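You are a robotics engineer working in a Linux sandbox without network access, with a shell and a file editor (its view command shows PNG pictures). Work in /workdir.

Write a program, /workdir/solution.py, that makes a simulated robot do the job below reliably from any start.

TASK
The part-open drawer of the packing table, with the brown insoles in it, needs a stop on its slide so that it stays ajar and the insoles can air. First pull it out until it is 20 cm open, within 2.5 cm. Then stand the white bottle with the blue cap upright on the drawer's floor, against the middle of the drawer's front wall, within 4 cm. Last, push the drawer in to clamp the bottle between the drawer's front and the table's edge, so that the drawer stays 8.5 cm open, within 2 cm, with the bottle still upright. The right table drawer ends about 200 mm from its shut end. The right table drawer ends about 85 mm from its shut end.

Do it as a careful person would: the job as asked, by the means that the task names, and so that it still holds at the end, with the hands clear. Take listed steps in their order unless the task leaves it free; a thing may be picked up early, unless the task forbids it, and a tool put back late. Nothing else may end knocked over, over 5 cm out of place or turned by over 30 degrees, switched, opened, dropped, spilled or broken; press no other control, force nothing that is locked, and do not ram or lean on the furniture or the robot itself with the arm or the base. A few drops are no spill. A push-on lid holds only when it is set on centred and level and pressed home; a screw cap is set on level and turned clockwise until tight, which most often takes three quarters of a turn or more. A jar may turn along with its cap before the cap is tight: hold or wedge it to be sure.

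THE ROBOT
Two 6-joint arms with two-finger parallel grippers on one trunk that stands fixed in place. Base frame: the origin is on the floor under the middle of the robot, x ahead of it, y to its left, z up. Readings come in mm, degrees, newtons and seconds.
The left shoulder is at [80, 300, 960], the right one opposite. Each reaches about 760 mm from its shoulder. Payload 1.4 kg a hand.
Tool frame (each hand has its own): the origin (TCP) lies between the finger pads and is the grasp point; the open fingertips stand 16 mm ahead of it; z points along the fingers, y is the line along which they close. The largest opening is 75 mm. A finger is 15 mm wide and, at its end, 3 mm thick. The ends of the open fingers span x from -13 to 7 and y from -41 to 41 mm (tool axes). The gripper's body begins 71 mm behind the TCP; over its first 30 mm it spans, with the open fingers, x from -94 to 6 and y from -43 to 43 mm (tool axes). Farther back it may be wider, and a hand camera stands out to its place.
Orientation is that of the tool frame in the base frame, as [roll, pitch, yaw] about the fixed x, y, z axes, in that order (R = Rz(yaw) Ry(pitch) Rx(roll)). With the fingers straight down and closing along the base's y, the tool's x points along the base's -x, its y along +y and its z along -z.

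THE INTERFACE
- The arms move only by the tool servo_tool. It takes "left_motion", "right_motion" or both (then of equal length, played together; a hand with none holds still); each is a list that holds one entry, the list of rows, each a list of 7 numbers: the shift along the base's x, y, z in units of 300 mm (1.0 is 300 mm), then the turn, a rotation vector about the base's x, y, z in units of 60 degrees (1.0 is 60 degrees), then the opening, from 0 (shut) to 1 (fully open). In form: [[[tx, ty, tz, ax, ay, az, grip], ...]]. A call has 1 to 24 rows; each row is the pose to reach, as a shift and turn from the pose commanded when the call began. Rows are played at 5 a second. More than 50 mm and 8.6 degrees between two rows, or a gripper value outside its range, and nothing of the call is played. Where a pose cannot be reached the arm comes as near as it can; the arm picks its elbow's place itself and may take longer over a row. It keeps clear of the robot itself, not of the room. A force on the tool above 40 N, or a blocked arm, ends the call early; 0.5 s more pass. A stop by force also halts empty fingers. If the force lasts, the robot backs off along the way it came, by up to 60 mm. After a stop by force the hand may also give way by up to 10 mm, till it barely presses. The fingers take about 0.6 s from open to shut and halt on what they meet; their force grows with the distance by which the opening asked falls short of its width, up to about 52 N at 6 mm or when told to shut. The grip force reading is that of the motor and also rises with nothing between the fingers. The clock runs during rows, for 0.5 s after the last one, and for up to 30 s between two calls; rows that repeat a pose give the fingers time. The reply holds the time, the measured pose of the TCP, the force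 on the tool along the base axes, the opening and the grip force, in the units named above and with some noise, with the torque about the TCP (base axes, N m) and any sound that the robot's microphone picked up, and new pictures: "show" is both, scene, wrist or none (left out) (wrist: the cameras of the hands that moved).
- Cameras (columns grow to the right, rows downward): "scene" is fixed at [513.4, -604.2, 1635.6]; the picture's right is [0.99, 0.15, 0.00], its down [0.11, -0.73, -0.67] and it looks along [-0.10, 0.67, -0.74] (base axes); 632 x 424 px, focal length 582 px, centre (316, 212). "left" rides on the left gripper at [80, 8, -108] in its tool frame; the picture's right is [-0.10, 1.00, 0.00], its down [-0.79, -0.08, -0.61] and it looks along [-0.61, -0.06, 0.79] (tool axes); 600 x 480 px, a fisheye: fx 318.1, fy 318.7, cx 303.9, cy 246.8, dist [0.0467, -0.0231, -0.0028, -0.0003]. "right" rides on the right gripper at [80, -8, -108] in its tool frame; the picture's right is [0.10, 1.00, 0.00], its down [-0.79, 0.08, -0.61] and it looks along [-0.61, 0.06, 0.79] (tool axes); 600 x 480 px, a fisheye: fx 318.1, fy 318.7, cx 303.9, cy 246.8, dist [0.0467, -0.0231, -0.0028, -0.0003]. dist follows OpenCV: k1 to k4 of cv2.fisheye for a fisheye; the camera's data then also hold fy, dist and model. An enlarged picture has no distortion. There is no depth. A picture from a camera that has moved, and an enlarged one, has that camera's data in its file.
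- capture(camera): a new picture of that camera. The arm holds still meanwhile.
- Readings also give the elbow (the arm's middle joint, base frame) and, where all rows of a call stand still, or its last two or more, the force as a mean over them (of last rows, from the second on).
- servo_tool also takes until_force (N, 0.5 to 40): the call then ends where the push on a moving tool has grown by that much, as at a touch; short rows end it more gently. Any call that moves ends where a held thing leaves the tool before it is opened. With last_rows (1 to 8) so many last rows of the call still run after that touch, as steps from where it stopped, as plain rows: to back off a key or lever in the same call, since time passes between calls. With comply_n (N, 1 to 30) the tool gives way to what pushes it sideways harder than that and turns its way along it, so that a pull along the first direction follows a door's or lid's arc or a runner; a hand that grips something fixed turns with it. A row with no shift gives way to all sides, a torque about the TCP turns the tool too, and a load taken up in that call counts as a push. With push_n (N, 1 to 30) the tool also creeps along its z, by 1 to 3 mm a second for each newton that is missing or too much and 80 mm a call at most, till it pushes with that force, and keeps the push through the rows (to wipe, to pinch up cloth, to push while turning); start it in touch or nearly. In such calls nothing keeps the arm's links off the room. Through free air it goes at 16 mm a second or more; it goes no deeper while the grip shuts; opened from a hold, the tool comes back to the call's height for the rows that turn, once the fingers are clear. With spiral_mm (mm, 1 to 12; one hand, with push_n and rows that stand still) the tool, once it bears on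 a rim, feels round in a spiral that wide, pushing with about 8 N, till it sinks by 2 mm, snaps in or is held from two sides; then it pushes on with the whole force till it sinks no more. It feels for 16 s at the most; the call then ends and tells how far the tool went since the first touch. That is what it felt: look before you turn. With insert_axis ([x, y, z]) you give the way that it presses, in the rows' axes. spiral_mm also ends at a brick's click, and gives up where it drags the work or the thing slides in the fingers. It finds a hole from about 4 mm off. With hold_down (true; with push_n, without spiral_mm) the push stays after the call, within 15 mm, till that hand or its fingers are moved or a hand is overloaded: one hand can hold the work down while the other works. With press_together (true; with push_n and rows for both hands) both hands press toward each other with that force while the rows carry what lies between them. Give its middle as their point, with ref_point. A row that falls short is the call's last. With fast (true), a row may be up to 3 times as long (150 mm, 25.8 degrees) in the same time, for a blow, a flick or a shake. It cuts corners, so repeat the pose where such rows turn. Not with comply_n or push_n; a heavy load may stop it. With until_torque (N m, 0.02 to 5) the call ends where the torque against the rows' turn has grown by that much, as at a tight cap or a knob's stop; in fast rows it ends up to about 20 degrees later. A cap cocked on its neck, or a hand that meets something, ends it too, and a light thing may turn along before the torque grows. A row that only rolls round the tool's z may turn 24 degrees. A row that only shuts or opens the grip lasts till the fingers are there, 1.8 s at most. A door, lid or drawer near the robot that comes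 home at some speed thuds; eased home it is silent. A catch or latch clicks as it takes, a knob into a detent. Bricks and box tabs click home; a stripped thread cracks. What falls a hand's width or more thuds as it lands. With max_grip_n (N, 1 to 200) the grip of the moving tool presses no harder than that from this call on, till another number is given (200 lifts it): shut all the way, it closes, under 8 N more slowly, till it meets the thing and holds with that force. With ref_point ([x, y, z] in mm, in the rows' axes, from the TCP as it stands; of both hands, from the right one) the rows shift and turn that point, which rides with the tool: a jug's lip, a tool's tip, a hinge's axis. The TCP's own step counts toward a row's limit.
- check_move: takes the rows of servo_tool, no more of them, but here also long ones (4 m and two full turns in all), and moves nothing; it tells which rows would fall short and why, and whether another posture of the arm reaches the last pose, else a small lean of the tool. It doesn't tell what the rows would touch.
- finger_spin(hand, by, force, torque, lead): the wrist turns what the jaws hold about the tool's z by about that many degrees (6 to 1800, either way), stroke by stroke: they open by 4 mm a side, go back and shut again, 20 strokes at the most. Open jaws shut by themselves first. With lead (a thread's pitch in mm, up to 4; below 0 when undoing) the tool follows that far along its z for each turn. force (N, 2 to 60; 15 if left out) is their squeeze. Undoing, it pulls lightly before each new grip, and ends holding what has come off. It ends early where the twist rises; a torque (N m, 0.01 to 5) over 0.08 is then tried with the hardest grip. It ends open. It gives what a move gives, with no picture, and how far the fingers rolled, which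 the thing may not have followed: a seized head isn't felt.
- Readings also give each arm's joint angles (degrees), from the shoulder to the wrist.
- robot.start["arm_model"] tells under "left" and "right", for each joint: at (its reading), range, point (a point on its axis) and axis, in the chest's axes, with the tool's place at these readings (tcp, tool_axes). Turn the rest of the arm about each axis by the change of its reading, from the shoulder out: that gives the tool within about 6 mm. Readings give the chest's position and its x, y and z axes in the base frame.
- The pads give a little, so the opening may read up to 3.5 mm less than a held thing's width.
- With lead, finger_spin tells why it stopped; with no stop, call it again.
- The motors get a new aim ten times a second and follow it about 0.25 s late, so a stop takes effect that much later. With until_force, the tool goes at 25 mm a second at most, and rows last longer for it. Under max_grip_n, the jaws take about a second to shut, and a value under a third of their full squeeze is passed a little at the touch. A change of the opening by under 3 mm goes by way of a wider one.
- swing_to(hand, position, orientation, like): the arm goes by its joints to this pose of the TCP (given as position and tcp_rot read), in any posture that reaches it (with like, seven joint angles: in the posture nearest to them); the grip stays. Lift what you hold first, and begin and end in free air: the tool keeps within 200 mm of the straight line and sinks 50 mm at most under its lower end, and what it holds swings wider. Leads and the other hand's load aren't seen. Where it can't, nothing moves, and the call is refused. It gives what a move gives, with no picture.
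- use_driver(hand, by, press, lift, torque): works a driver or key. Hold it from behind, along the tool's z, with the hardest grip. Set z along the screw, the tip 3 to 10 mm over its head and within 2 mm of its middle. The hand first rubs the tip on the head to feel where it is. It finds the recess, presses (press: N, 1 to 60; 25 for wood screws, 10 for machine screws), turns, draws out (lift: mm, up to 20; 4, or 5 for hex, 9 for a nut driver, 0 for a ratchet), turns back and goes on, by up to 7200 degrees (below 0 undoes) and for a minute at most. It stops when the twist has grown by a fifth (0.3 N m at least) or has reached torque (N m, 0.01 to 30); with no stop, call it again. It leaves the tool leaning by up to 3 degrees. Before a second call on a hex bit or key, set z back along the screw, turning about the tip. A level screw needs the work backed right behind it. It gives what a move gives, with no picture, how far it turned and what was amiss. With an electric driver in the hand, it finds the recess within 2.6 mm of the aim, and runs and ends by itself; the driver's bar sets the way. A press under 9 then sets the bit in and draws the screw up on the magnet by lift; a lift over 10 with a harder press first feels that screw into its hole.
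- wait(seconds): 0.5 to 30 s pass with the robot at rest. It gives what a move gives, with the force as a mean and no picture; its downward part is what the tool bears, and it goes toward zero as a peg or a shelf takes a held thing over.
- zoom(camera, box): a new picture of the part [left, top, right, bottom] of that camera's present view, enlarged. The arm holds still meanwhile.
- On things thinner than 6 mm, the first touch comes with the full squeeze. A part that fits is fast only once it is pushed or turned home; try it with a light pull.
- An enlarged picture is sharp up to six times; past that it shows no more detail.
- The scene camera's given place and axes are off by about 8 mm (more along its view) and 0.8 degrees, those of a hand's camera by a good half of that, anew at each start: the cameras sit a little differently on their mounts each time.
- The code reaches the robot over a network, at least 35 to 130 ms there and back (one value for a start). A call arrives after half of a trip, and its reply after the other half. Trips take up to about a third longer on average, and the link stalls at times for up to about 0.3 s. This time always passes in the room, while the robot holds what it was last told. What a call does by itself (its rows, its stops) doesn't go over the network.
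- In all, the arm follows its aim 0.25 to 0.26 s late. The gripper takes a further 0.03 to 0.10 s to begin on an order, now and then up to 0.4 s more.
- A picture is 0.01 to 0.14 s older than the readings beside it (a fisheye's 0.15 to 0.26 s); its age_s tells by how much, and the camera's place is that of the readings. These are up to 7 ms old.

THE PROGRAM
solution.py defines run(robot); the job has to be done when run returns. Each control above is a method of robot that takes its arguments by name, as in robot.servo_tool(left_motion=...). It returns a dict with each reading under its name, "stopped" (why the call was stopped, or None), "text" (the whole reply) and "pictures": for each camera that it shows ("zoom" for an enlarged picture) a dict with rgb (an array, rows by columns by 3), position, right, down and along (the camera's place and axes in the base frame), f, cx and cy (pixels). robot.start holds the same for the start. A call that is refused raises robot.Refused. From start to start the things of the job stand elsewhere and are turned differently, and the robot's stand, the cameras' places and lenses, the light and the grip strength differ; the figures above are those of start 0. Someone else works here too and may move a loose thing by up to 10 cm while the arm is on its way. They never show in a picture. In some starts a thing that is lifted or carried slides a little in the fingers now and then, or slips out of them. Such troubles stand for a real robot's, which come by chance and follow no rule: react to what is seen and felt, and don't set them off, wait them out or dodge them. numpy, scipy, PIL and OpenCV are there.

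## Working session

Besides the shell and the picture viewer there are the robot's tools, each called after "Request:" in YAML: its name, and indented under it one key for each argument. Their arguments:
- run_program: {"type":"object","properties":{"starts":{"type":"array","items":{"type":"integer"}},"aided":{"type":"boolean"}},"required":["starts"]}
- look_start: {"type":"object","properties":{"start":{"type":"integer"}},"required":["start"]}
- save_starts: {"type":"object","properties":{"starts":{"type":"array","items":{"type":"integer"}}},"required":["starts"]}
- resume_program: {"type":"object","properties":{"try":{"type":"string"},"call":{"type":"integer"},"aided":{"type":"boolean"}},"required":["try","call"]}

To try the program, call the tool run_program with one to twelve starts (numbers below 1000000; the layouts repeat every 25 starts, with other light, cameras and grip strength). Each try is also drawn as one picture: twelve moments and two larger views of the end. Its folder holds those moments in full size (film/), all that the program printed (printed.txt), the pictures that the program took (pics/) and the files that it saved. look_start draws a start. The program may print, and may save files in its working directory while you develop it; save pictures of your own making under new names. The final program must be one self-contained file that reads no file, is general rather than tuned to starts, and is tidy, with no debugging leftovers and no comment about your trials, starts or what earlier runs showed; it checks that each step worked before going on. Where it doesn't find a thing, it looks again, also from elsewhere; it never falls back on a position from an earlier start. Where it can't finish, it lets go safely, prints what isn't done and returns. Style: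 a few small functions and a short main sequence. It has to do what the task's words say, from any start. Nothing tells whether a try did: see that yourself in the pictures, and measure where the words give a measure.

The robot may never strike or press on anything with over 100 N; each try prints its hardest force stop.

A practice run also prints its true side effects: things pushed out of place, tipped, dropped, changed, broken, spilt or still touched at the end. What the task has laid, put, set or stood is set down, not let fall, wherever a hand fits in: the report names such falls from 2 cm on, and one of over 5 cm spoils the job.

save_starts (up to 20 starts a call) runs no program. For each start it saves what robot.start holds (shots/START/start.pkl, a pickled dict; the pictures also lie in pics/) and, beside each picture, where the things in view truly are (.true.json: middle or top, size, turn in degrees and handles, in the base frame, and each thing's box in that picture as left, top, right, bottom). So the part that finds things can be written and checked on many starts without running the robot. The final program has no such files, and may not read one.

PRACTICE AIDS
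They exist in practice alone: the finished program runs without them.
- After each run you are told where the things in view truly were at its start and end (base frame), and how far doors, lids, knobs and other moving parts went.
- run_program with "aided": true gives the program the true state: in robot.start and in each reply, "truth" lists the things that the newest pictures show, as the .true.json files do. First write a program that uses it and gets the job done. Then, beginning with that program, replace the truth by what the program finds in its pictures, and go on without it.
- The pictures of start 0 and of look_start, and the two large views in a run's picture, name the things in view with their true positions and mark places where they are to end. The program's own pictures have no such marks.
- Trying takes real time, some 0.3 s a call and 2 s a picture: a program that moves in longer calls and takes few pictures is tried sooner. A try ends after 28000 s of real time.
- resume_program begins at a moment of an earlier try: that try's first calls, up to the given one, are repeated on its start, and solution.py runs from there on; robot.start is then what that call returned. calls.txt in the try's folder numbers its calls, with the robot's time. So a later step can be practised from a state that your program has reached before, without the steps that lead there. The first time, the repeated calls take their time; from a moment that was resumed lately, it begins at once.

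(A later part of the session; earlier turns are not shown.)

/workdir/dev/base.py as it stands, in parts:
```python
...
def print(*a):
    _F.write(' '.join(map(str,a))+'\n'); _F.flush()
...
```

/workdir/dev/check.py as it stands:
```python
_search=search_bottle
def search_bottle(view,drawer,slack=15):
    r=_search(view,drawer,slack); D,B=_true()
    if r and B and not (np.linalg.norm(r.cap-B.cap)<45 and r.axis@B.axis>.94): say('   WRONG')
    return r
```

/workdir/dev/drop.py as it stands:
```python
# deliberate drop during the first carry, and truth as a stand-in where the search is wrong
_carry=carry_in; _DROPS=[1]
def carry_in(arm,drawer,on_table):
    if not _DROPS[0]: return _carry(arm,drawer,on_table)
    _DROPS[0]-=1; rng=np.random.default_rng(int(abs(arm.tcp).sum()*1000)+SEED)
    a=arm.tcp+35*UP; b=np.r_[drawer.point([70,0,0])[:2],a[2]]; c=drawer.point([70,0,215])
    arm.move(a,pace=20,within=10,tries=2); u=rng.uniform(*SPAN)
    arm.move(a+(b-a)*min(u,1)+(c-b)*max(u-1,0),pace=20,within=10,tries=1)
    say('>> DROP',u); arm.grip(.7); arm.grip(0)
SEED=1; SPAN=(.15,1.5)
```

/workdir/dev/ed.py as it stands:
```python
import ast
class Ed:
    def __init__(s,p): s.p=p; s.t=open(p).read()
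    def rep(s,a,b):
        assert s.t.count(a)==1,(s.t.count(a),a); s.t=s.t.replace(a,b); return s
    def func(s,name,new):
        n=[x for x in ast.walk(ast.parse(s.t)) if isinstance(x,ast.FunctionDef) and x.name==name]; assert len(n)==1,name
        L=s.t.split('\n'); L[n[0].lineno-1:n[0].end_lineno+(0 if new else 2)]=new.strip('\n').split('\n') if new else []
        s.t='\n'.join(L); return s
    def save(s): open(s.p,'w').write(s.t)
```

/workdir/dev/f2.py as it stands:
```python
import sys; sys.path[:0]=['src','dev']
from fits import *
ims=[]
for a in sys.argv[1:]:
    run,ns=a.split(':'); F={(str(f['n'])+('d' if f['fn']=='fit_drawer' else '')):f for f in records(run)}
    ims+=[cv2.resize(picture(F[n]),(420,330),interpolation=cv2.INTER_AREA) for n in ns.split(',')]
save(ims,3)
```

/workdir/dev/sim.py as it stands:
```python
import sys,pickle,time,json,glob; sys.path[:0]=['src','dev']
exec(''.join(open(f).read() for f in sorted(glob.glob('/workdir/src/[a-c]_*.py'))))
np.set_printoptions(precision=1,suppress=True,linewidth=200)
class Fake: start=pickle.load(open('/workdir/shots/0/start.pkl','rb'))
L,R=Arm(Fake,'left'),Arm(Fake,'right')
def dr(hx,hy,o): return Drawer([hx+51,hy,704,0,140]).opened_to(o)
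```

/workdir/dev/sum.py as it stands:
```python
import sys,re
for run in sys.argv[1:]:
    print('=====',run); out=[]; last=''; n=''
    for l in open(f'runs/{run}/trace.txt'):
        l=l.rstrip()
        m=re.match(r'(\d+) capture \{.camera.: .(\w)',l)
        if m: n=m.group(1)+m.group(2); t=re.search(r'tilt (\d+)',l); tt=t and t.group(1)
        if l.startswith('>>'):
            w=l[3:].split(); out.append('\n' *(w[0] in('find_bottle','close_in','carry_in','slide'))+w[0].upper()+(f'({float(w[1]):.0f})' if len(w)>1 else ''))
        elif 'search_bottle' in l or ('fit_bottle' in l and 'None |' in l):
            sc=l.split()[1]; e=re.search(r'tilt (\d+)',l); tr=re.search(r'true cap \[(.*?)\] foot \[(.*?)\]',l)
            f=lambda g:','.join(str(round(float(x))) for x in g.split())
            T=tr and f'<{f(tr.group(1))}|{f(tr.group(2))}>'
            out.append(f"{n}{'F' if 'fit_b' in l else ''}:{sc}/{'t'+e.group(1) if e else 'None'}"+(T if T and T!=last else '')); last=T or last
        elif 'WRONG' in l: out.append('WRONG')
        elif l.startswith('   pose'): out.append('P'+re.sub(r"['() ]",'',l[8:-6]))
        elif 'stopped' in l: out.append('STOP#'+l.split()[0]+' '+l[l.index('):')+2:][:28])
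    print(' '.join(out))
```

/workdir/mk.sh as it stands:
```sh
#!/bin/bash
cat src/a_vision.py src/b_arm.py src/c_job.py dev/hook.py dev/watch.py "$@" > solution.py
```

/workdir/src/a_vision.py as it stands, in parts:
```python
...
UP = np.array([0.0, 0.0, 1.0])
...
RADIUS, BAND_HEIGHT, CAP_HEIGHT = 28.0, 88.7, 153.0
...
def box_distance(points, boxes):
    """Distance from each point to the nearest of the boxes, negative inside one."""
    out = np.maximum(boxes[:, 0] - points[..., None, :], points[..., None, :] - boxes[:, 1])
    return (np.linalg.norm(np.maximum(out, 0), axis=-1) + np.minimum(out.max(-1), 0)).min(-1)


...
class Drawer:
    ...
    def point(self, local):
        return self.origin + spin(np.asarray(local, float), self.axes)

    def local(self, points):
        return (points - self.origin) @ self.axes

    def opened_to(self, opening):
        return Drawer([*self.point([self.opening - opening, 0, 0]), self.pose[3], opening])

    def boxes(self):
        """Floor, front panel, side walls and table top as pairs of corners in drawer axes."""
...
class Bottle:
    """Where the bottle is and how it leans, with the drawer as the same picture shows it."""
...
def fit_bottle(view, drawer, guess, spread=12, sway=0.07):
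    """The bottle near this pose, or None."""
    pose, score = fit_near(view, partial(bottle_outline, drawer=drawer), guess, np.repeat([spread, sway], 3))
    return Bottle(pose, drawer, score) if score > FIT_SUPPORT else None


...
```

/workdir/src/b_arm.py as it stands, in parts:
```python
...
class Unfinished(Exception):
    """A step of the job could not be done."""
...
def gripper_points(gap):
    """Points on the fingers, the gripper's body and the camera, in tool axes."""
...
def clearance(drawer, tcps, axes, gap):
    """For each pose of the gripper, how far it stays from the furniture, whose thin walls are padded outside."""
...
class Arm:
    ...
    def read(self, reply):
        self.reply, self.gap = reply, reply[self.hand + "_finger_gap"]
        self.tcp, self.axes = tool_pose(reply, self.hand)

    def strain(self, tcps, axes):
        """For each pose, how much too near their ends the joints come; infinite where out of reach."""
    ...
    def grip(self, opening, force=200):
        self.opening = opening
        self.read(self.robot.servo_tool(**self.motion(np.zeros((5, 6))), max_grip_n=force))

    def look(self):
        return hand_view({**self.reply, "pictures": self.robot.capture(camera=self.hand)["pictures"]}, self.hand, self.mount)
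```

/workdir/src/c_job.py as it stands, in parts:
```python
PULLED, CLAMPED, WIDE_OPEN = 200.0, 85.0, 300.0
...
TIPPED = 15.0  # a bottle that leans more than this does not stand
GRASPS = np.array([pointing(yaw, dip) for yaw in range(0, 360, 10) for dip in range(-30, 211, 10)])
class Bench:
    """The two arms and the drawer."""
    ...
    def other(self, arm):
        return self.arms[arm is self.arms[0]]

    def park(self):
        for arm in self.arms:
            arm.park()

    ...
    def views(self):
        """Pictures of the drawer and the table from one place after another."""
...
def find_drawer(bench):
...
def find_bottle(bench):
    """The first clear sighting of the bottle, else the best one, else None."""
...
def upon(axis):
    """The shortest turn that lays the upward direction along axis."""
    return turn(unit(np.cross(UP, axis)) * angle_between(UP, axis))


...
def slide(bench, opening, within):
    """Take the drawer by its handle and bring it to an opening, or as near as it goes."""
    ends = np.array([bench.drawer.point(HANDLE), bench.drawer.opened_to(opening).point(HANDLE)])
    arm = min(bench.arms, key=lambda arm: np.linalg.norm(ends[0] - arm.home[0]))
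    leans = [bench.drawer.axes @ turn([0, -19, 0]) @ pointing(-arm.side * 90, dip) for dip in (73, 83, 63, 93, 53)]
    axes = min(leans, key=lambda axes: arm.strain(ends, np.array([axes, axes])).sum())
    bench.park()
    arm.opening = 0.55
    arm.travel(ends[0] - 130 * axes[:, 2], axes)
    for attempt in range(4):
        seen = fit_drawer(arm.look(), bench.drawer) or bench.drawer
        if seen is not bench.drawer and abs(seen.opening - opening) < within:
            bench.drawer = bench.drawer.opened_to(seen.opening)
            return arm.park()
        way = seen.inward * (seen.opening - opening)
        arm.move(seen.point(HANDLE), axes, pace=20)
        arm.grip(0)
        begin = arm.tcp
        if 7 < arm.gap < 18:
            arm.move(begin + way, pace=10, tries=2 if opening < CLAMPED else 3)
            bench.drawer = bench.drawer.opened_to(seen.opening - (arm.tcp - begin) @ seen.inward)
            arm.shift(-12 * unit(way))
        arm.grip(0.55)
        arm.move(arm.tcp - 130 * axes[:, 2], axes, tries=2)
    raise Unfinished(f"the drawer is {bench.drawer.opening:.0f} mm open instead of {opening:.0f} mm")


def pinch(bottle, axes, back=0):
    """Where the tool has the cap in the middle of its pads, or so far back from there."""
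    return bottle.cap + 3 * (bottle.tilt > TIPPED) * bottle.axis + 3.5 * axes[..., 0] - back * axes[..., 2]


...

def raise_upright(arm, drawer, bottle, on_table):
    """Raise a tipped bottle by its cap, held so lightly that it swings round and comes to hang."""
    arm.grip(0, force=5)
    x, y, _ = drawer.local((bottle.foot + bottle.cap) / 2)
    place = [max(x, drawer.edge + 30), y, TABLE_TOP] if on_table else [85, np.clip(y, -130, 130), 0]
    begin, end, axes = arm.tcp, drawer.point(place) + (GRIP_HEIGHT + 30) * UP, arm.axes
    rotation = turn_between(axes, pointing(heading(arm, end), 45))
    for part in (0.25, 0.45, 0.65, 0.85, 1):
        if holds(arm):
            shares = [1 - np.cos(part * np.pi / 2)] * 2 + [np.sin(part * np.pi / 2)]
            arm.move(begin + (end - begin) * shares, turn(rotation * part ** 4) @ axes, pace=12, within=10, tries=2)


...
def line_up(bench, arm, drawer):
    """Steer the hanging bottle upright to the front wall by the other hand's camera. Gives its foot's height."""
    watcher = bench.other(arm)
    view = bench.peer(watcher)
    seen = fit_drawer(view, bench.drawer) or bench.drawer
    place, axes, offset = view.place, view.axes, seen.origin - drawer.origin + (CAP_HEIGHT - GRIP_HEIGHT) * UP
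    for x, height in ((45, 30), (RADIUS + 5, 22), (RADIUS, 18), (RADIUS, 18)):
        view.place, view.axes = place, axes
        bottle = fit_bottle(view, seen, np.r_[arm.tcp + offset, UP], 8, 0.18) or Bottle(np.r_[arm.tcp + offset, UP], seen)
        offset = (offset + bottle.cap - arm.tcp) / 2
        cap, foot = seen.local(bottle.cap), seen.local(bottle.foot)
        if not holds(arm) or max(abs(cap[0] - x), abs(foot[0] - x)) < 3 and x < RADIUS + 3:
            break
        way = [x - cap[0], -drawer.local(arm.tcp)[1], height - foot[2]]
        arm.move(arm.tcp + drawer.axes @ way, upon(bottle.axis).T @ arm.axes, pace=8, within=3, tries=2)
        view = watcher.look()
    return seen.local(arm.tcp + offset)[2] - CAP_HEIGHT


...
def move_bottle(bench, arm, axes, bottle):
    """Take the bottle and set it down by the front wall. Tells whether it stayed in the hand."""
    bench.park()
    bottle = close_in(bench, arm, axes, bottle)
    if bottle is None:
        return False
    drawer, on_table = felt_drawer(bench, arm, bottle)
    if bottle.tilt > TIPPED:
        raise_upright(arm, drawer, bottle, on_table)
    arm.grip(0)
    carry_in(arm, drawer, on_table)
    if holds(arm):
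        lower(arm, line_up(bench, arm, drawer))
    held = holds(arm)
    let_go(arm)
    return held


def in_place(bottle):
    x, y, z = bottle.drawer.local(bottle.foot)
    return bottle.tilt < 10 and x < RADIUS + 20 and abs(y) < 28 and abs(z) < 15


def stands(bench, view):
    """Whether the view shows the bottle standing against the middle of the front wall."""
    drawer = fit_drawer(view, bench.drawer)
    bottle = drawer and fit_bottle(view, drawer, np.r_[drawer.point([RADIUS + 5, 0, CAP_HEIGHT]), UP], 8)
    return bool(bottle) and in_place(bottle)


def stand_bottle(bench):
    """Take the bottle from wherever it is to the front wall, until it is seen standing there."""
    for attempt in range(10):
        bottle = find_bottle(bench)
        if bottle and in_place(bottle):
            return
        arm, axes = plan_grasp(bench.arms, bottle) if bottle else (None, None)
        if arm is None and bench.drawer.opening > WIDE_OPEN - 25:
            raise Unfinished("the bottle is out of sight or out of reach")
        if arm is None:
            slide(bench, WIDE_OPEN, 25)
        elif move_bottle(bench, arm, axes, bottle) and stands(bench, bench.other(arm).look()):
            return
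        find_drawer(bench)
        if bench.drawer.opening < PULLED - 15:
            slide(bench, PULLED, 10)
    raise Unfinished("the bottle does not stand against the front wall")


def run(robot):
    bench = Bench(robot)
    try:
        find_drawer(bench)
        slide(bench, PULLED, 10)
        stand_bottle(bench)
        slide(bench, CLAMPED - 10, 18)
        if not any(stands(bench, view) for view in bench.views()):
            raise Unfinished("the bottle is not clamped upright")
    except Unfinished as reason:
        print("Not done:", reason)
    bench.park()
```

```bash
cd /workdir && cat > dev/plan2.py <<'E'
exec(open('dev/sim.py').read())
def dbg(hx,hy,cap,foot):
    d=dr(hx,hy,200); cap,foot=d.point(cap),d.point(foot); b=Bottle(np.r_[cap,cap-foot],d)
    O=upon(b.axis)@GRASPS; O=O[(O[:,2,2]<.05)&(abs(O[:,2,1])<.7)]
    rooms=np.array([clearance(d,pinch(b,O,k),O,46.5) for k in (100,60,30,0)]); room=rooms.min(0); i=np.argsort(-room)[:6]
    for j in i:
        ax=O[j]; P=d.local(pinch(b,ax)+gripper_points(46.5)@ax.T); bx=d.boxes(); per=[box_distance(P,bx[k:k+1]).min() for k in range(5)]
        print(ax[:,2].round(2)*100,'yz',ax[2,1].round(2),'top' if ax[:,0]@b.axis>0 else 'foot',rooms[:,j],'floor/panel/r/l/table',np.array(per),'strain',[float(a.strain(pinch(b,ax)[None],ax[None])[0].round()) for a in (R,L)])
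    print()
dbg(432,80,(24,156,27),(93,20,27)); dbg(432,30,(158,0,28),(5,0,28)); dbg(432,30,(28,120,28),(28,-33,28)); dbg(432,30,(10,0,28),(163,0,28))
E
python dev/plan2.py
```

```text
[-27. -33. -91.] yz -0.39 top [20.3  7.5 -0.5 -8.5] floor/panel/r/l/table [  0.5  -8.5 315.7   8.8  34. ] strain [inf, 0.0]
[-65.  23. -73.] yz 0.55 foot [-4.3  3.4 -2.7 -8.7] floor/panel/r/l/table [ -3.3  -8.3 260.6   3.3   4.4] strain [inf, inf]
[-27.  42. -86.] yz -0.05 top [19.7  7.2 -0.8 -8.9] floor/panel/r/l/table [  7.   -8.3 219.3  43.9  26.8] strain [inf, 8.0]
[-28.   5. -96.] yz -0.23 top [25.6  7.7 -0.6 -8.9] floor/panel/r/l/table [  4.1  -8.3 280.9  31.1  31.7] strain [inf, 0.0]
[-35. -18. -92.] yz -0.39 top [30.6 11.8  1.3 -9.2] floor/panel/r/l/table [  2.   -8.2 299.9  17.7  20.7] strain [inf, 0.0]
[-40.  36. -84.] yz 0.23 foot [26.4 14.7  2.7 -9.3] floor/panel/r/l/table [  2.4  -8.3 251.3  23.1  46.2] strain [inf, inf]

[ 50.  -0. -87.] yz 0.0 top [32.8 17.1 17.6  8. ] floor/panel/r/l/table [  9.4  16.5 179.5 179.5   8. ] strain [inf, inf]
[ 34.  -0. -94.] yz 0.0 top [33.4 29.  29.2  3.8] floor/panel/r/l/table [  9.7  41.8 179.5 179.5   3.8] strain [inf, inf]
[ 50. -15. -85.] yz 0.17 top [22.6 13.5 17.6  3. ] floor/panel/r/l/table [  5.1   8.9 183.1 164.7   3. ] strain [inf, inf]
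[ 50.  15. -85.] yz -0.17 top [22.6 13.5 17.6  3. ] floor/panel/r/l/table [  5.1   8.9 164.7 183.1   3. ] strain [inf, inf]
[ 34.  16. -93.] yz -0.17 top [33.4 27.8 26.  -1.8] floor/panel/r/l/table [  5.4  38.6 164.8 186.5  -1.8] strain [inf, inf]
[ 34. -16. -93.] yz 0.17 top [33.4 27.8 26.  -1.8] floor/panel/r/l/table [  5.4  38.6 186.5 164.8  -1.8] strain [inf, inf]

[-34.   0. -94.] yz 0.34 foot [36.7 18.4  8.1 -2.1] floor/panel/r/l/table [  4.   -2.1 251.5  16.   51.7] strain [inf, 0.0]
[-34.  -0. -94.] yz -0.34 top [36.7 18.4  8.1 -2.1] floor/panel/r/l/table [  4.   -2.1 262.   16.6  51.7] strain [inf, 9.0]
[-64.  -0. -77.] yz -0.64 top [-0.7  6.4 -2.3 -2.4] floor/panel/r/l/table [ -1.1  -2.4 262.    5.   12.8] strain [inf, inf]
[-64.   0. -77.] yz 0.64 foot [-0.7  6.4 -2.3 -2.4] floor/panel/r/l/table [ -1.1  -2.4 251.   16.   12.8] strain [inf, inf]
[-34. -17. -93.] yz 0.34 foot [34.6 17.6 -0.2 -2.6] floor/panel/r/l/table [  2.7  -2.6 270.6   0.   51.7] strain [inf, 0.0]
[-34.  17. -93.] yz -0.34 top [34.6 17.6  7.5 -2.6] floor/panel/r/l/table [  2.7  -2.6 241.   38.5  51.7] strain [inf, 27.0]

[   0.    0. -100.] yz 0.0 top [14.  -3.5 -3.5 -3.5] floor/panel/r/l/table [ 12.   -3.5 179.6 179.6  78. ] strain [22.0, 0.0]
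[  0. -17. -98.] yz -0.17 top [ 8.2 -3.5 -3.5 -3.5] floor/panel/r/l/table [  7.7  -3.5 192.8 164.8  78. ] strain [inf, 0.0]
[  0. -50. -87.] yz -0.5 top [-3.5 -3.5 -3.5 -3.5] floor/panel/r/l/table [  1.   -3.5 198.8 118.1  78. ] strain [inf, 0.0]
[  0. -34. -94.] yz -0.34 top [-0.  -3.5 -3.5 -3.5] floor/panel/r/l/table [  4.   -3.5 199.4 143.8  78. ] strain [inf, 0.0]
[  0. -64. -77.] yz -0.64 top [-3.5 -3.5 -3.5 -3.5] floor/panel/r/l/table [ -1.1  -3.5 199.1  84.1  78. ] strain [inf, 0.0]
[  0.  34. -94.] yz 0.34 top [-0.  -3.5 -3.5 -3.5] floor/panel/r/l/table [  4.   -3.5 143.8 199.4  78. ] strain [0.0, inf]
```

```bash
cd /workdir && python - <<'E'
import sys; sys.path.insert(0,'dev')
from ed import Ed
c=Ed('src/c_job.py')
c.rep('for x, height in ((45, 30), (RADIUS + 5, 22), (RADIUS, 18), (RADIUS, 18)):','for x, height, sway in ((45, 30, 0.18), (RADIUS + 5, 22, 0.09), (RADIUS, 18, 0.07), (RADIUS, 18, 0.07)):')
c.rep('''        bottle = fit_bottle(view, seen, np.r_[arm.tcp + offset, UP], 8, 0.18) or Bottle(np.r_[arm.tcp + offset, UP], seen)
''','''        guess = np.r_[arm.tcp + offset, UP]
        bottle = fit_bottle(view, seen, guess, 8, sway) or Bottle(guess, seen)
''')
c.save()
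E
sed -i 's/SEED=1; SPAN=(.15,1.5)/SEED=1; SPAN=(.3,1.1)/' dev/drop.py
cat > dev/s.sh <<'E'
#!/bin/bash
python dev/sum.py "$@" | sed 's/PLAN_GRASP //g; s/FIND_BOTTLE //; s/,y_z,-\?0.0,/,/g; s/yaw,//g; s/SLIDE(200) //; s/,dip,/d/g; s/,room,/r/g; s/,y_z,/y/g; s/ the held thing left the too/lost/; s/CLOSE_IN/CI/; s/RAISE_UPRIGHT/RAISE/; s/CARRY_IN LINE_UP/CARRY/; s/ LET_GO//; s/STANDS //' | grep -v '^ *$' | cut -c1-${W:-220} | awk -v M=${M:-12} '/=====/{n=0} {n++} n==1||(n>3&&n<=M+3)'
E
./mk.sh dev/drop.py dev/check.py
```

```text
(no output)
```

Request:
run_program:
  starts: [36,41,9,48,35,6]
  aided: true

```text
start 36: the program ran to its end; ended at 227 s after 142 calls; force stops 0; side effects: none; picture: runs/024_start36/film.png
truly, at the start (base frame, mm): right table drawer middle [609.0, 30.0, 732.0], slid to 140.0 (shut 0.0, open 340.0); sole wash bottle middle [645.0, -5.0, 919.0], turned -13.0 degrees; right insole middle [645.0, 149.0, 709.0], turned -92.0 degrees; right insole middle [651.0, 151.0, 706.0], turned -89.0 degrees; emergency stop button middle [679.0, -572.0, 929.0], slid to 0.0 (shut 0.0, open 8.0); lid middle [645.0, -5.0, 993.0], turned -14.0 degrees; red stop button middle [679.0, -638.0, 912.0], slid to -0.0 (shut 0.0, open 4.0)
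truly, at the end (base frame, mm): right table drawer middle [666.0, 30.0, 732.0], slid to 82.8 (shut 0.0, open 340.0); sole wash bottle middle [571.0, 12.0, 783.0], turned -45.0 degrees; lid middle [570.0, 12.0, 858.0], turned -45.0 degrees; right insole middle [702.0, 149.0, 709.0], turned -92.0 degrees; right insole middle [709.0, 151.0, 706.0], turned -89.0 degrees; emergency stop button middle [679.0, -572.0, 929.0], slid to 0.0 (shut 0.0, open 8.0); red stop button middle [679.0, -638.0, 912.0], slid to -0.0 (shut 0.0, open 4.0)
truly, parts that move: right table drawer slides from 0 (shut) to 340 (open) mm: 140 at the start, 82.8 to 198.4 on the way, 82.8 at the end; emergency stop button slides from 0 (shut) to 8 (open) mm: 0 at the start, 0 to 0 on the way, 0 at the end; red stop button slides from 0 (shut) to 4 (open) mm: -0 at the start, -0 to -0 on the way, -0 at the end; detector power button slides from 0 (shut) to 3 (open) mm: -0 at the start, -0 to -0 on the way, -0 at the end

start 41: the program ran to its end; ended at 209 s after 121 calls; force stops 0; side effects: none; picture: runs/024_start41/film.png
truly, at the start (base frame, mm): right table drawer middle [659.0, 30.0, 732.0], slid to 140.0 (shut 0.0, open 340.0); sole wash bottle middle [708.0, -18.0, 919.0], turned -66.0 degrees; right insole middle [695.0, 149.0, 709.0], turned -92.0 degrees; right insole middle [701.0, 151.0, 706.0], turned -89.0 degrees; emergency stop button middle [729.0, -572.0, 929.0], slid to 0.0 (shut 0.0, open 8.0); lid middle [708.0, -18.0, 993.0], turned -66.0 degrees
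truly, at the end (base frame, mm): right table drawer middle [716.0, 30.0, 732.0], slid to 82.7 (shut 0.0, open 340.0); sole wash bottle middle [621.0, 20.0, 783.0], turned 15.0 degrees; lid middle [620.0, 19.0, 858.0], turned 15.0 degrees; emergency stop button middle [729.0, -572.0, 929.0], slid to 0.0 (shut 0.0, open 8.0); right insole middle [762.0, 145.0, 709.0], turned -92.0 degrees; right insole middle [769.0, 147.0, 706.0], turned -88.0 degrees
truly, parts that move: right table drawer slides from 0 (shut) to 340 (open) mm: 140 at the start, 82.7 to 201.1 on the way, 82.7 at the end; emergency stop button slides from 0 (shut) to 8 (open) mm: 0 at the start, 0 to 0 on the way, 0 at the end; detector power button slides from 0 (shut) to 3 (open) mm: -0 at the start, -0 to -0 on the way, -0 at the end; small right shoe strap turns from 0 (shut) to 47 (open) degrees: 22 at the start, 22 to 22 on the way, 22 at the end; small right shoe strap middle turns from 0 (shut) to 43 (open) degrees: 17.9 at the start, 17.9 to 17.9 on the way, 17.9 at the end

start 9: the program ran to its end; ended at 207 s after 122 calls; force stops 0; side effects: none; picture: runs/024_start9/film.png
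truly, at the start (base frame, mm): right table drawer middle [609.0, 30.0, 732.0], slid to 140.0 (shut 0.0, open 340.0); sole wash bottle middle [659.0, -21.0, 919.0], turned 68.0 degrees; inside of the right drawer top [683.0, 30.0, 704.0], turned -90.0 degrees; right insole middle [645.0, 149.0, 709.0], turned -92.0 degrees; right insole middle [651.0, 151.0, 706.0], turned -89.0 degrees; emergency stop button middle [679.0, -572.0, 929.0], slid to 0.0 (shut 0.0, open 8.0); lid middle [659.0, -21.0, 993.0], turned 68.0 degrees; red stop button middle [679.0, -638.0, 912.0], slid to -0.0 (shut 0.0, open 4.0)
truly, at the end (base frame, mm): right table drawer middle [666.0, 30.0, 732.0], slid to 83.1 (shut 0.0, open 340.0); sole wash bottle middle [571.0, 23.0, 783.0], turned -73.0 degrees; inside of the right drawer top [740.0, 30.0, 704.0], turned -90.0 degrees; lid middle [570.0, 24.0, 858.0], turned -73.0 degrees; right insole middle [702.0, 149.0, 709.0], turned -92.0 degrees; right insole middle [708.0, 151.0, 706.0], turned -89.0 degrees; emergency stop button middle [679.0, -572.0, 929.0], slid to 0.0 (shut 0.0, open 8.0); red stop button middle [679.0, -638.0, 912.0], slid to -0.0 (shut 0.0, open 4.0)
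truly, parts that move: right table drawer slides from 0 (shut) to 340 (open) mm: 140 at the start, 83.1 to 197.5 on the way, 83.1 at the end; emergency stop button slides from 0 (shut) to 8 (open) mm: 0 at the start, 0 to 0 on the way, 0 at the end; red stop button slides from 0 (shut) to 4 (open) mm: -0 at the start, -0 to -0 on the way, -0 at the end; detector power button slides from 0 (shut) to 3 (open) mm: -0 at the start, -0 to -0 on the way, -0 at the end; small right shoe strap turns from 0 (shut) to 47 (open) degrees: 22 at the start, 22 to 22 on the way, 22 at the end; small right shoe strap middle turns from 0 (shut) to 43 (open) degrees: 17.9 at the start, 17.9 to 17.9 on the way, 17.9 at the end; small right shoe strap root turns from 0 (shut) to 33 (open) degrees: 8 at the start, 8 to 8 on the way, 8 at the end

start 48: the program ran to its end; ended at 169 s after 108 calls; force stops 0; side effects: wash bottle was dropped, not set down; sole wash bottle was let fall 14 cm into its place; picture: runs/024_start48/film.png
truly, at the start (base frame, mm): right table drawer middle [659.0, 80.0, 732.0], slid to 140.0 (shut 0.0, open 340.0); sole wash bottle middle [699.0, 29.0, 919.0], turned 78.0 degrees; inside of the right drawer top [733.0, 80.0, 704.0], turned -90.0 degrees; right insole middle [695.0, 199.0, 709.0], turned -92.0 degrees; right insole middle [701.0, 201.0, 706.0], turned -89.0 degrees; emergency stop button middle [729.0, -522.0, 929.0], slid to 0.0 (shut 0.0, open 8.0); lid middle [699.0, 29.0, 993.0], turned 78.0 degrees; red stop button middle [729.0, -588.0, 912.0], slid to -0.0 (shut 0.0, open 4.0)
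truly, at the end (base frame, mm): right table drawer middle [716.0, 80.0, 732.0], slid to 82.8 (shut 0.0, open 340.0); sole wash bottle middle [621.0, 75.0, 783.0], turned 75.0 degrees; lid middle [620.0, 75.0, 858.0], turned 75.0 degrees; emergency stop button middle [729.0, -522.0, 929.0], slid to 0.0 (shut 0.0, open 8.0); right insole middle [752.0, 199.0, 709.0], turned -92.0 degrees; right insole middle [759.0, 201.0, 706.0], turned -89.0 degrees; red stop button middle [729.0, -588.0, 912.0], slid to -0.0 (shut 0.0, open 4.0)
truly, parts that move: right table drawer slides from 0 (shut) to 340 (open) mm: 140 at the start, 82.8 to 197.6 on the way, 82.8 at the end; emergency stop button slides from 0 (shut) to 8 (open) mm: 0 at the start, 0 to 0 on the way, 0 at the end; red stop button slides from 0 (shut) to 4 (open) mm: -0 at the start, -0 to -0 on the way, -0 at the end; small right shoe strap turns from 0 (shut) to 47 (open) degrees: 22 at the start, 22 to 22 on the way, 22 at the end; small right shoe tongue turns from 0 (shut) to -55 (open) degrees: -50 at the start, -50 to -50 on the way, -50 at the end; small right shoe strap middle turns from 0 (shut) to 43 (open) degrees: 17.9 at the start, 17.9 to 17.9 on the way, 17.9 at the end; detector power button slides from 0 (shut) to 3 (open) mm: -0 at the start, -0 to -0 on the way, -0 at the end; small right shoe strap root turns from 0 (shut) to 33 (open) degrees: 8 at the start, 8 to 8 on the way, 8 at the end

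start 35: the program ran to its end; ended at 168 s after 100 calls; force stops 0; side effects: wash bottle was dropped, not set down; sole wash bottle was let fall 16 cm into its place; picture: runs/024_start35/film.png
truly, at the start (base frame, mm): right table drawer middle [609.0, 80.0, 732.0], slid to 140.0 (shut 0.0, open 340.0); sole wash bottle middle [647.0, 13.0, 919.0], turned 84.0 degrees; inside of the right drawer top [683.0, 80.0, 704.0], turned -90.0 degrees; right insole middle [645.0, 199.0, 709.0], turned -92.0 degrees; right insole middle [651.0, 201.0, 706.0], turned -89.0 degrees; emergency stop button middle [679.0, -522.0, 929.0], slid to 0.0 (shut 0.0, open 8.0); lid middle [647.0, 13.0, 993.0], turned 83.0 degrees; red stop button middle [679.0, -588.0, 912.0], slid to -0.0 (shut 0.0, open 4.0); green start button middle [679.0, -636.0, 912.0], slid to -0.0 (shut 0.0, open 4.0)
truly, at the end (base frame, mm): right table drawer middle [666.0, 80.0, 732.0], slid to 82.8 (shut 0.0, open 340.0); sole wash bottle middle [571.0, 82.0, 783.0], turned 75.0 degrees; lid middle [571.0, 81.0, 858.0], turned 75.0 degrees; emergency stop button middle [679.0, -522.0, 929.0], slid to 0.0 (shut 0.0, open 8.0); right insole middle [702.0, 199.0, 709.0], turned -92.0 degrees; right insole middle [709.0, 201.0, 706.0], turned -89.0 degrees; red stop button middle [679.0, -588.0, 912.0], slid to -0.0 (shut 0.0, open 4.0); green start button middle [679.0, -636.0, 912.0], slid to -0.0 (shut 0.0, open 4.0)
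truly, parts that move: right table drawer slides from 0 (shut) to 340 (open) mm: 140 at the start, 82.8 to 199.3 on the way, 82.8 at the end; emergency stop button slides from 0 (shut) to 8 (open) mm: 0 at the start, 0 to 0 on the way, 0 at the end; red stop button slides from 0 (shut) to 4 (open) mm: -0 at the start, -0 to -0 on the way, -0 at the end; green start button slides from 0 (shut) to 4 (open) mm: -0 at the start, -0 to -0 on the way, -0 at the end; detector power button slides from 0 (shut) to 3 (open) mm: -0 at the start, -0 to -0 on the way, -0 at the end; small right shoe strap turns from 0 (shut) to 47 (open) degrees: 22 at the start, 22 to 22 on the way, 22 at the end; small right shoe strap middle turns from 0 (shut) to 43 (open) degrees: 17.9 at the start, 17.9 to 17.9 on the way, 17.9 at the end; small right shoe tongue turns from 0 (shut) to -55 (open) degrees: -50 at the start, -50 to -50 on the way, -50 at the end

start 6: the program ran to its end; ended at 174 s after 107 calls; force stops 0; side effects: none; picture: runs/024_start6/film.png
truly, at the start (base frame, mm): right table drawer middle [609.0, 30.0, 732.0], slid to 140.0 (shut 0.0, open 340.0); sole wash bottle middle [666.0, -31.0, 919.0], turned 71.0 degrees; right insole middle [645.0, 149.0, 709.0], turned -92.0 degrees; right insole middle [651.0, 151.0, 706.0], turned -89.0 degrees; emergency stop button middle [679.0, -572.0, 929.0], slid to 0.0 (shut 0.0, open 8.0); lid middle [666.0, -31.0, 993.0], turned 71.0 degrees; red stop button middle [679.0, -638.0, 912.0], slid to -0.0 (shut 0.0, open 4.0)
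truly, at the end (base frame, mm): right table drawer middle [664.0, 30.0, 732.0], slid to 84.4 (shut 0.0, open 340.0); sole wash bottle middle [570.0, 39.0, 783.0], turned 83.0 degrees; inside of the right drawer top [739.0, 30.0, 704.0], turned -90.0 degrees; lid middle [570.0, 39.0, 858.0], turned 83.0 degrees; right insole middle [701.0, 149.0, 709.0], turned -92.0 degrees; emergency stop button middle [679.0, -572.0, 929.0], slid to 0.0 (shut 0.0, open 8.0); right insole middle [707.0, 151.0, 706.0], turned -89.0 degrees; red stop button middle [679.0, -638.0, 912.0], slid to -0.0 (shut 0.0, open 4.0)
truly, parts that move: right table drawer slides from 0 (shut) to 340 (open) mm: 140 at the start, 84.4 to 199.9 on the way, 84.4 at the end; emergency stop button slides from 0 (shut) to 8 (open) mm: 0 at the start, 0 to 0 on the way, 0 at the end; red stop button slides from 0 (shut) to 4 (open) mm: -0 at the start, -0 to -0 on the way, -0 at the end; detector power button slides from 0 (shut) to 3 (open) mm: -0 at the start, -0 to -0 on the way, -0 at the end; small right shoe strap turns from 0 (shut) to 47 (open) degrees: 22 at the start, 22 to 22 on the way, 22 at the end; small right shoe strap middle turns from 0 (shut) to 43 (open) degrees: 17.9 at the start, 17.9 to 17.9 on the way, 17.9 at the end; small right shoe strap root turns from 0 (shut) to 33 (open) degrees: 8 at the start, 8 to 8 on the way, 8 at the end
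```

```bash
cd /workdir && M=30 W=260 dev/s.sh 024_start{36,41,9,48,35,6}; for s in 36 41 9; do awk '/raise_upright/{p=1} p&&/fit_bottle/{print}' runs/024_start$s/trace.txt | cut -c1-170 | sed 's/abs err.*//'; echo; done
```

```text
===== 024_start36
49s:0.34/t47<0,-26,114|120,-34,19> Pleft,-9d53y-0.09r6 
CI 51l:0.32/t55 Pleft,-4d65y-0.03r4 RAISE STOP#60 lost STOP#67  the held thing left the too 
CARRY_IN 
75s:0.29/t2<90,-43,153|90,-43,0> 77r:0.36/t2 Pright,30d30r15 
CI 83r:0.46/t0 Pright,30d30r17 
CARRY LOWER(16) YES 
SLIDE(75) YES
===== 024_start41
46s:0.05/None<149,82,28|133,-70,28> 50r:0.17/None 53r:0.39/t90 Pleft,-29d65y0.4r6 
CI 58l:0.42/t91 Pleft,-34d65y0.39r5 RAISE 
CARRY LOWER(20) YES 
SLIDE(75) YES
===== 024_start9
44s:0.26/t89<93,-207,28|118,-56,28> 46r:0.3/t88 49r:0.14/None 54l:0.1/None 57l:0.42/t90 Pright,-9d71y-0.32r2 
CI 61r:0.39/t90 Pright,-59d77y-0.15r2 RAISE 
CARRY LOWER(22) YES 
SLIDE(75) YES
===== 024_start48
46s:0.39/t1<55,16,153|55,16,0> Pleft,-20d30r25 
CI 49l:0.38/t1 Pleft,-20d30r31 
CARRY LOWER(23) YES 
SLIDE(75) YES
===== 024_start35
47s:0.41/t2<54,3,153|54,3,0> Pleft,-20d30r26 
CI 49l:0.37/t1 Pleft,-20d30r25 
CARRY LOWER(22) YES 
SLIDE(75) YES
===== 024_start6
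44s:0.48/t0<236,-68,289|236,-68,136> Pright,20d20r103 
CI 47r:0.38/t2 Pright,20d20r109 
CARRY LOWER(24) YES 
SLIDE(75) YES
   fit_bottle 0.47 cap [ 90.8 -47.7 159.8] foot [ 92.2 -41.4   6.9] tilt 2 | true cap [ 90. -43. 153.] foot [ 90. -43.   0.] 
   fit_bottle 0.47 cap [ 91.  -46.9 157.6] foot [ 91.7 -41.5   4.7] tilt 2 | true cap [ 90. -43. 153.] foot [ 90. -43.   0.] 
   fit_bottle 0.44 cap [ 89.3 -44.4 156. ] foot [ 89.3 -39.    3.1] tilt 2 | true cap [ 90. -43. 153.] foot [ 90. -43.   0.] 
   fit_bottle 0.31 cap [ 79.5   5.  204.3] foot [80.  -1.1 51.4] tilt 2 | true cap [ 79.  -7. 201.] foot [81.1 -7.  48. ] 
   fit_bottle 0.28 cap [ 43.4   2.5 181.3] foot [42.5  2.9 28.3] tilt 0 | true cap [ 43.  -8. 179.] foot [43.  -1.9 26.1] 
   fit_bottle 0.23 cap [ 35.9  10.3 180.4] foot [32.1 25.1 28.2] tilt 6 | true cap [ 35. -10. 173.] foot [35.  -3.8 20.1] 
   fit_bottle 0.26 cap [ 28.1   7.9 179. ] foot [32.1 16.2 26.3] tilt 3 | true cap [ 28.  -8. 169.] foot [ 34.2 -16.3  16.3] 
   fit_bottle 0.36 cap [ 44.4  -8.7 156.4] foot [ 44.6 -14.    3.5] tilt 2 | true cap [ 45. -17. 153.] foot [ 45. -17.   0.] 
   fit_bottle 0.24 cap [ 34.1 -13.1 161.7] foot [29.  -7.7  8.9] tilt 3 | true cap [ 30. -18. 154.] foot [ 32. -18.   1.] 

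   fit_bottle 0.31 cap [ 70.6  -5.8 196.1] foot [ 99.7 -13.7  46.1] tilt 11 | true cap [ 73.  -7. 195.] foot [ 99.7 -19.3  44.9] 
   fit_bottle 0.3 cap [ 45.6  -5.7 178.2] foot [ 46.2 -10.2  25.3] tilt 2 | true cap [ 48.  -8. 177.] foot [ 45.9 -12.1  24.1] 
   fit_bottle 0.24 cap [ 33.9  -7.9 170.9] foot [32.2 -7.2 17.9] tilt 1 | true cap [ 36.  -8. 169.] foot [34. -8. 16.] 
   fit_bottle 0.25 cap [ 29.7  -7.8 172.7] foot [29.1 -8.5 19.7] tilt 0 | true cap [ 32.  -6. 170.] foot [32.  -8.1 17. ] 
   fit_bottle 0.33 cap [ 33.1  -5.3 153.2] foot [ 26.9 -14.5   0.6] tilt 4 | true cap [ 35. -10. 153.] foot [ 35. -10.   0.] 
   fit_bottle 0.22 cap [ 30.6  -4.1 159.2] foot [28.3 -2.1  6.2] tilt 1 | true cap [ 30. -11. 154.] foot [32. -9.  1.] 

   fit_bottle 0.32 cap [ 86.7   0.5 207.6] foot [122.9  28.7  61.7] tilt 17 | true cap [ 87.  -1. 209.] foot [121.8  31.8  63.7] 
   fit_bottle 0.35 cap [ 48.5   1.4 175.8] foot [48.6  3.4 22.9] tilt 1 | true cap [ 48.   0. 176.] foot [50.   4.1 23.1] 
   fit_bottle 0.26 cap [ 34.9   9.2 178.4] foot [32.  23.4 26.1] tilt 5 | true cap [ 34.   1. 175.] foot [34.   5.1 22.1] 
   fit_bottle 0.26 cap [ 30.5   5.7 175.9] foot [29.7 15.7 23.3] tilt 4 | true cap [ 28.   1. 173.] foot [34.2 -9.3 20.5] 
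   fit_bottle 0.37 cap [ 34.6  -5.3 154.5] foot [32.7 -7.5  1.5] tilt 1 | true cap [ 34.  -7. 153.] foot [34. -7.  0.] 
   fit_bottle 0.31 cap [ 31.   -1.4 155.1] foot [33.1  0.1  2.1] tilt 1 | true cap [ 30.  -6. 154.] foot [32. -8.  1.] 
```

```bash
cd /workdir && awk '/^51 /{p=1} p{print} /^70 /{exit}' runs/024_start36/trace.txt | cut -c1-215; python dev/f2.py 024_start36:51,53,56 2>&1 | tail -1
```

```text
51 capture {'camera': 'left'} B[483.0, 0.0, 772.0] tilt 52 cap[425.0, 4.0, 818.0] open 198.4
   drawer 0.59 [421.9  22.8 705.9  -0.1 196.1] err [-3.1 -7.2  1.9 -0.1 -2.3] fix [ 3.8 -0.6 -0.5] 0.8 s
   search_bottle 0.32 cap [ 11.4 -28.1 107.4] foot [136.5 -31.8  19.4] tilt 55 | true cap [  0. -26. 114.] foot [119.7 -34.3  19.1] abs err [ 8.2 -9.3 -4.7] 1.1 s
>> plan_grasp
   pose ('left', 'yaw', -4, 'dip', 65, 'y_z', -0.03, 'room', 4) 0.1 s
52 L t 84.2 4 d [ 35.5 -24.3 -12. ] [ 4.2 10.8  1. ] -> [386.2, -3.1, 905.6] [-178.2, 26.1, -179.9] F [-4.1, 3.1, -0.6] gap 46.7 0.1 
53 capture {'camera': 'left'} B[483.0, 0.0, 772.0] tilt 52 cap[425.0, 4.0, 818.0] open 198.4
   fit_bottle 0.32 cap [  6.6 -29.4 109.3] foot [129.6 -39.4  18.9] tilt 54 | true cap [  0. -26. 114.] foot [119.7 -34.3  19.1] abs err [  3.3 -10.7  -2.8] 1.7 s
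54 L t 87.2 3 d [ 11.3  -1.6 -35.7] [ 0.1  1.2 -0.1] -> [398.1, -5.6, 872.5] [-178.1, 24.7, -179.7] F [-3.0, 2.5, 0.3] gap 46.7 0.1 
55 capture {'camera': 'left'} B[483.0, 0.0, 772.0] tilt 52 cap[425.0, 4.0, 818.0] open 198.4
   fit_bottle 0.28 cap [  5.4 -27.3 111.1] foot [127.1 -37.8  19. ] tilt 53 | true cap [  0. -26. 114.] foot [119.7 -34.3  19.1] abs err [ 2.2 -8.5 -1. ] 1.7 s
56 L t 90.6 5 d [ 23.6   1.3 -55.1] [ 0.2 -0.2 -0.3] -> [417.6, -4.8, 822.8] [-178.7, 24.6, 179.6] F [-3.7, 2.1, 3.0] gap 46.4 0.1 
57 L t 91.6 2 d [ 4.1  0.5 -5.4] [-0.3 -0.3  0.2] -> [419.6, -5.4, 822.3] [-178.3, 24.4, 179.4] F [-5.5, 3.2, 4.7] gap 46.4 0.1 
58 L t 92.6 2 d [ 2.1  1.1 -4.9] [ 0.  -0.5  0.5] -> [421.0, -5.7, 821.9] [-178.0, 24.5, 179.4] F [-2.7, 2.1, 8.8] gap 46.4 0.0 
59 L t 93.6 2 d [ 0.7  1.4 -4.5] [ 0.3 -0.4  0.7] -> [424.1, -6.6, 821.6] [-177.5, 25.4, -179.9] F [-0.7, -0.9, 9.7] gap 46.4 0.1 
>> raise_upright
60 L t 96.0 5 d [0. 0. 0.] [0. 0. 0.] -> [431.7, -7.2, 811.3] [-177.1, 26.9, -178.7] F [-0.3, -0.2, -0.3] gap 31.0 12.3 stopped in row 5 (left hand): the held thing left the tool; the commanded pose is now the measu
61 L t 97.4 4 d [ 5.9 -0.2 29.7] [-0.  -0.1 -0.1] -> [429.1, -1.5, 823.2] [-178.8, 24.9, -179.5] F [-0.5, 0.5, -4.0] gap 31.0 4.3 
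62 L t 98.5 3 d [ 8.5 -5.9 17.8] [-1.5 -2.1 -0.1] -> [436.1, -7.2, 839.6] [-177.4, 26.2, -179.0] F [-0.1, -0.5, -3.6] gap 31.0 5.5 
63 L t 100.0 4 d [14.2 -0.7 22.1] [-0.4 -1.5 -1.1] -> [448.6, -8.7, 859.5] [-177.1, 27.5, -180.0] F [0.7, -0.8, -3.9] gap 31.4 6.2 
64 L t 101.4 4 d [20.2  0.2 18. ] [-0.5 -2.7 -4.2] -> [467.0, -7.6, 876.6] [-176.8, 29.6, 175.8] F [-0.8, -0.4, -4.3] gap 31.0 6.2 
65 L t 102.8 4 d [24.2 -1.7 10.1] [ -1.   -6.8 -10.5] -> [492.7, -10.7, 884.9] [-176.5, 35.9, 165.6] F [4.0, -3.7, -2.8] gap 31.4 6.5 
66 L t 104.1 4 d [16.6  0.7  4. ] [ -1.1  -9.4 -14.8] -> [510.2, -9.1, 885.8] [-178.3, 44.5, 149.4] F [7.3, -6.2, -2.6] gap 30.7 4.4 
67 L t 105.0 5 d [0. 0. 0.] [0. 0. 0.] -> [513.6, -12.0, 887.8] [-178.3, 45.6, 149.3] F [-1.6, 1.8, 0.2] gap 0.0 40.2 stopped in row 2 (left hand): the held thing left the tool; the commanded pose is now the measure
>> carry_in
>> let_go
68 L t 107.1 5 d [0. 0. 0.] [0. 0. 0.] -> [513.4, -12.2, 887.8] [-178.3, 45.6, 149.3] F [-0.8, -0.3, -0.3] gap 67.8 0.1 
69 L t 108.7 5 d [-18.   11.7  71. ] [0. 0. 0.] -> [493.7, 1.7, 950.2] [-178.4, 44.2, 149.2] F [-0.1, -0.8, -1.8] gap 67.8 0.0 
70 L t 111.3 10 d [-95.9 300.6 -64.8] [13.7 42.4 29.9] -> [399.2, 297.4, 895.1] [179.8, 1.5, -179.8] F [-2.9, -0.2, -0.7] gap 67.8 0.2 
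KeyError: '56'
```

```bash
cd /workdir && python - <<'E'
import sys; sys.path.insert(0,'dev')
from ed import Ed
c=Ed('src/c_job.py')
c.rep('((45, 30, 0.18), (RADIUS + 5, 22, 0.09), (RADIUS, 18, 0.07), (RADIUS, 18, 0.07))','((45, 30, 0.18), (RADIUS + 5, 22, 0.06), (RADIUS, 18, 0.04), (RADIUS, 18, 0.04))')
c.rep('''        raise_upright(arm, drawer, bottle, on_table)
    arm.grip(0)
''','''        raise_upright(arm, drawer, bottle, on_table)
    arm.grip(0, force=18 if bottle.tilt > TIPPED else 200)
''')
c.rep('''            bench.drawer = bench.drawer.opened_to(seen.opening)
            return arm.park()
''','''            bench.drawer = bench.drawer.opened_to(seen.opening)
            arm.park()
            return True
''')
c.rep('''    raise Unfinished(f"the drawer is {bench.drawer.opening:.0f} mm open instead of {opening:.0f} mm")
''','''    return False
''')
c.rep('"""Take the drawer by its handle and bring it to an opening, or as near as it goes."""','"""Take the drawer by its handle and bring it to an opening. Tells whether it is then seen near that."""')
c.func('stand_bottle','''def pull_out(bench):
    """Find the drawer and pull it out to take the bottle."""
    find_drawer(bench)
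    if abs(bench.drawer.opening - PULLED) > 15 and not slide(bench, PULLED, 10):
        raise Unfinished("the drawer could not be pulled out")


def stand_bottle(bench):
    """Take the bottle from wherever it is to the front wall. Tells whether it is then seen standing there."""
    while True:
        bottle = find_bottle(bench)
        if bottle and in_place(bottle):
            return True
        arm, axes = plan_grasp(bench.arms, bottle) if bottle else (None, None)
        if arm:
            return move_bottle(bench, arm, axes, bottle) and stands(bench, bench.other(arm).look())
        if bench.drawer.opening > WIDE_OPEN - 30 or not slide(bench, WIDE_OPEN, 25):  # it may lie under the table top
            raise Unfinished("the bottle is out of sight or out of reach")


def clamp(bench):
    """Push the drawer in against the bottle. Tells whether the bottle is then seen upright in the gap."""
    return slide(bench, CLAMPED - 10, 18) and any(stands(bench, view) for view in bench.views())
''')
c.func('run','''def run(robot):
    bench = Bench(robot)
    try:
        for attempt in range(10):
            pull_out(bench)
            if stand_bottle(bench) and clamp(bench):
                break
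        else:
            raise Unfinished("the bottle is not clamped upright in the drawer")
    except (Unfinished, robot.Refused) as reason:
        print("Not done:", reason)
    bench.park()
''')
c.save()
E
cat > dev/retry.py <<'E'
# first plan finds no grasp (forces the wide opening); first clamp is not believed (forces the outer retry)
_plan=plan_grasp; _N={'plan':1,'clamp':1}
def plan_grasp(*a):
    if _N['plan']: _N['plan']=0; return None,None
    return _plan(*a)
_clamp=clamp
def clamp(bench):
    r=_clamp(bench)
    if _N['clamp']: _N['clamp']=0; return False
    return r
E
./mk.sh dev/retry.py dev/check.py
```

```text
(no output)
```

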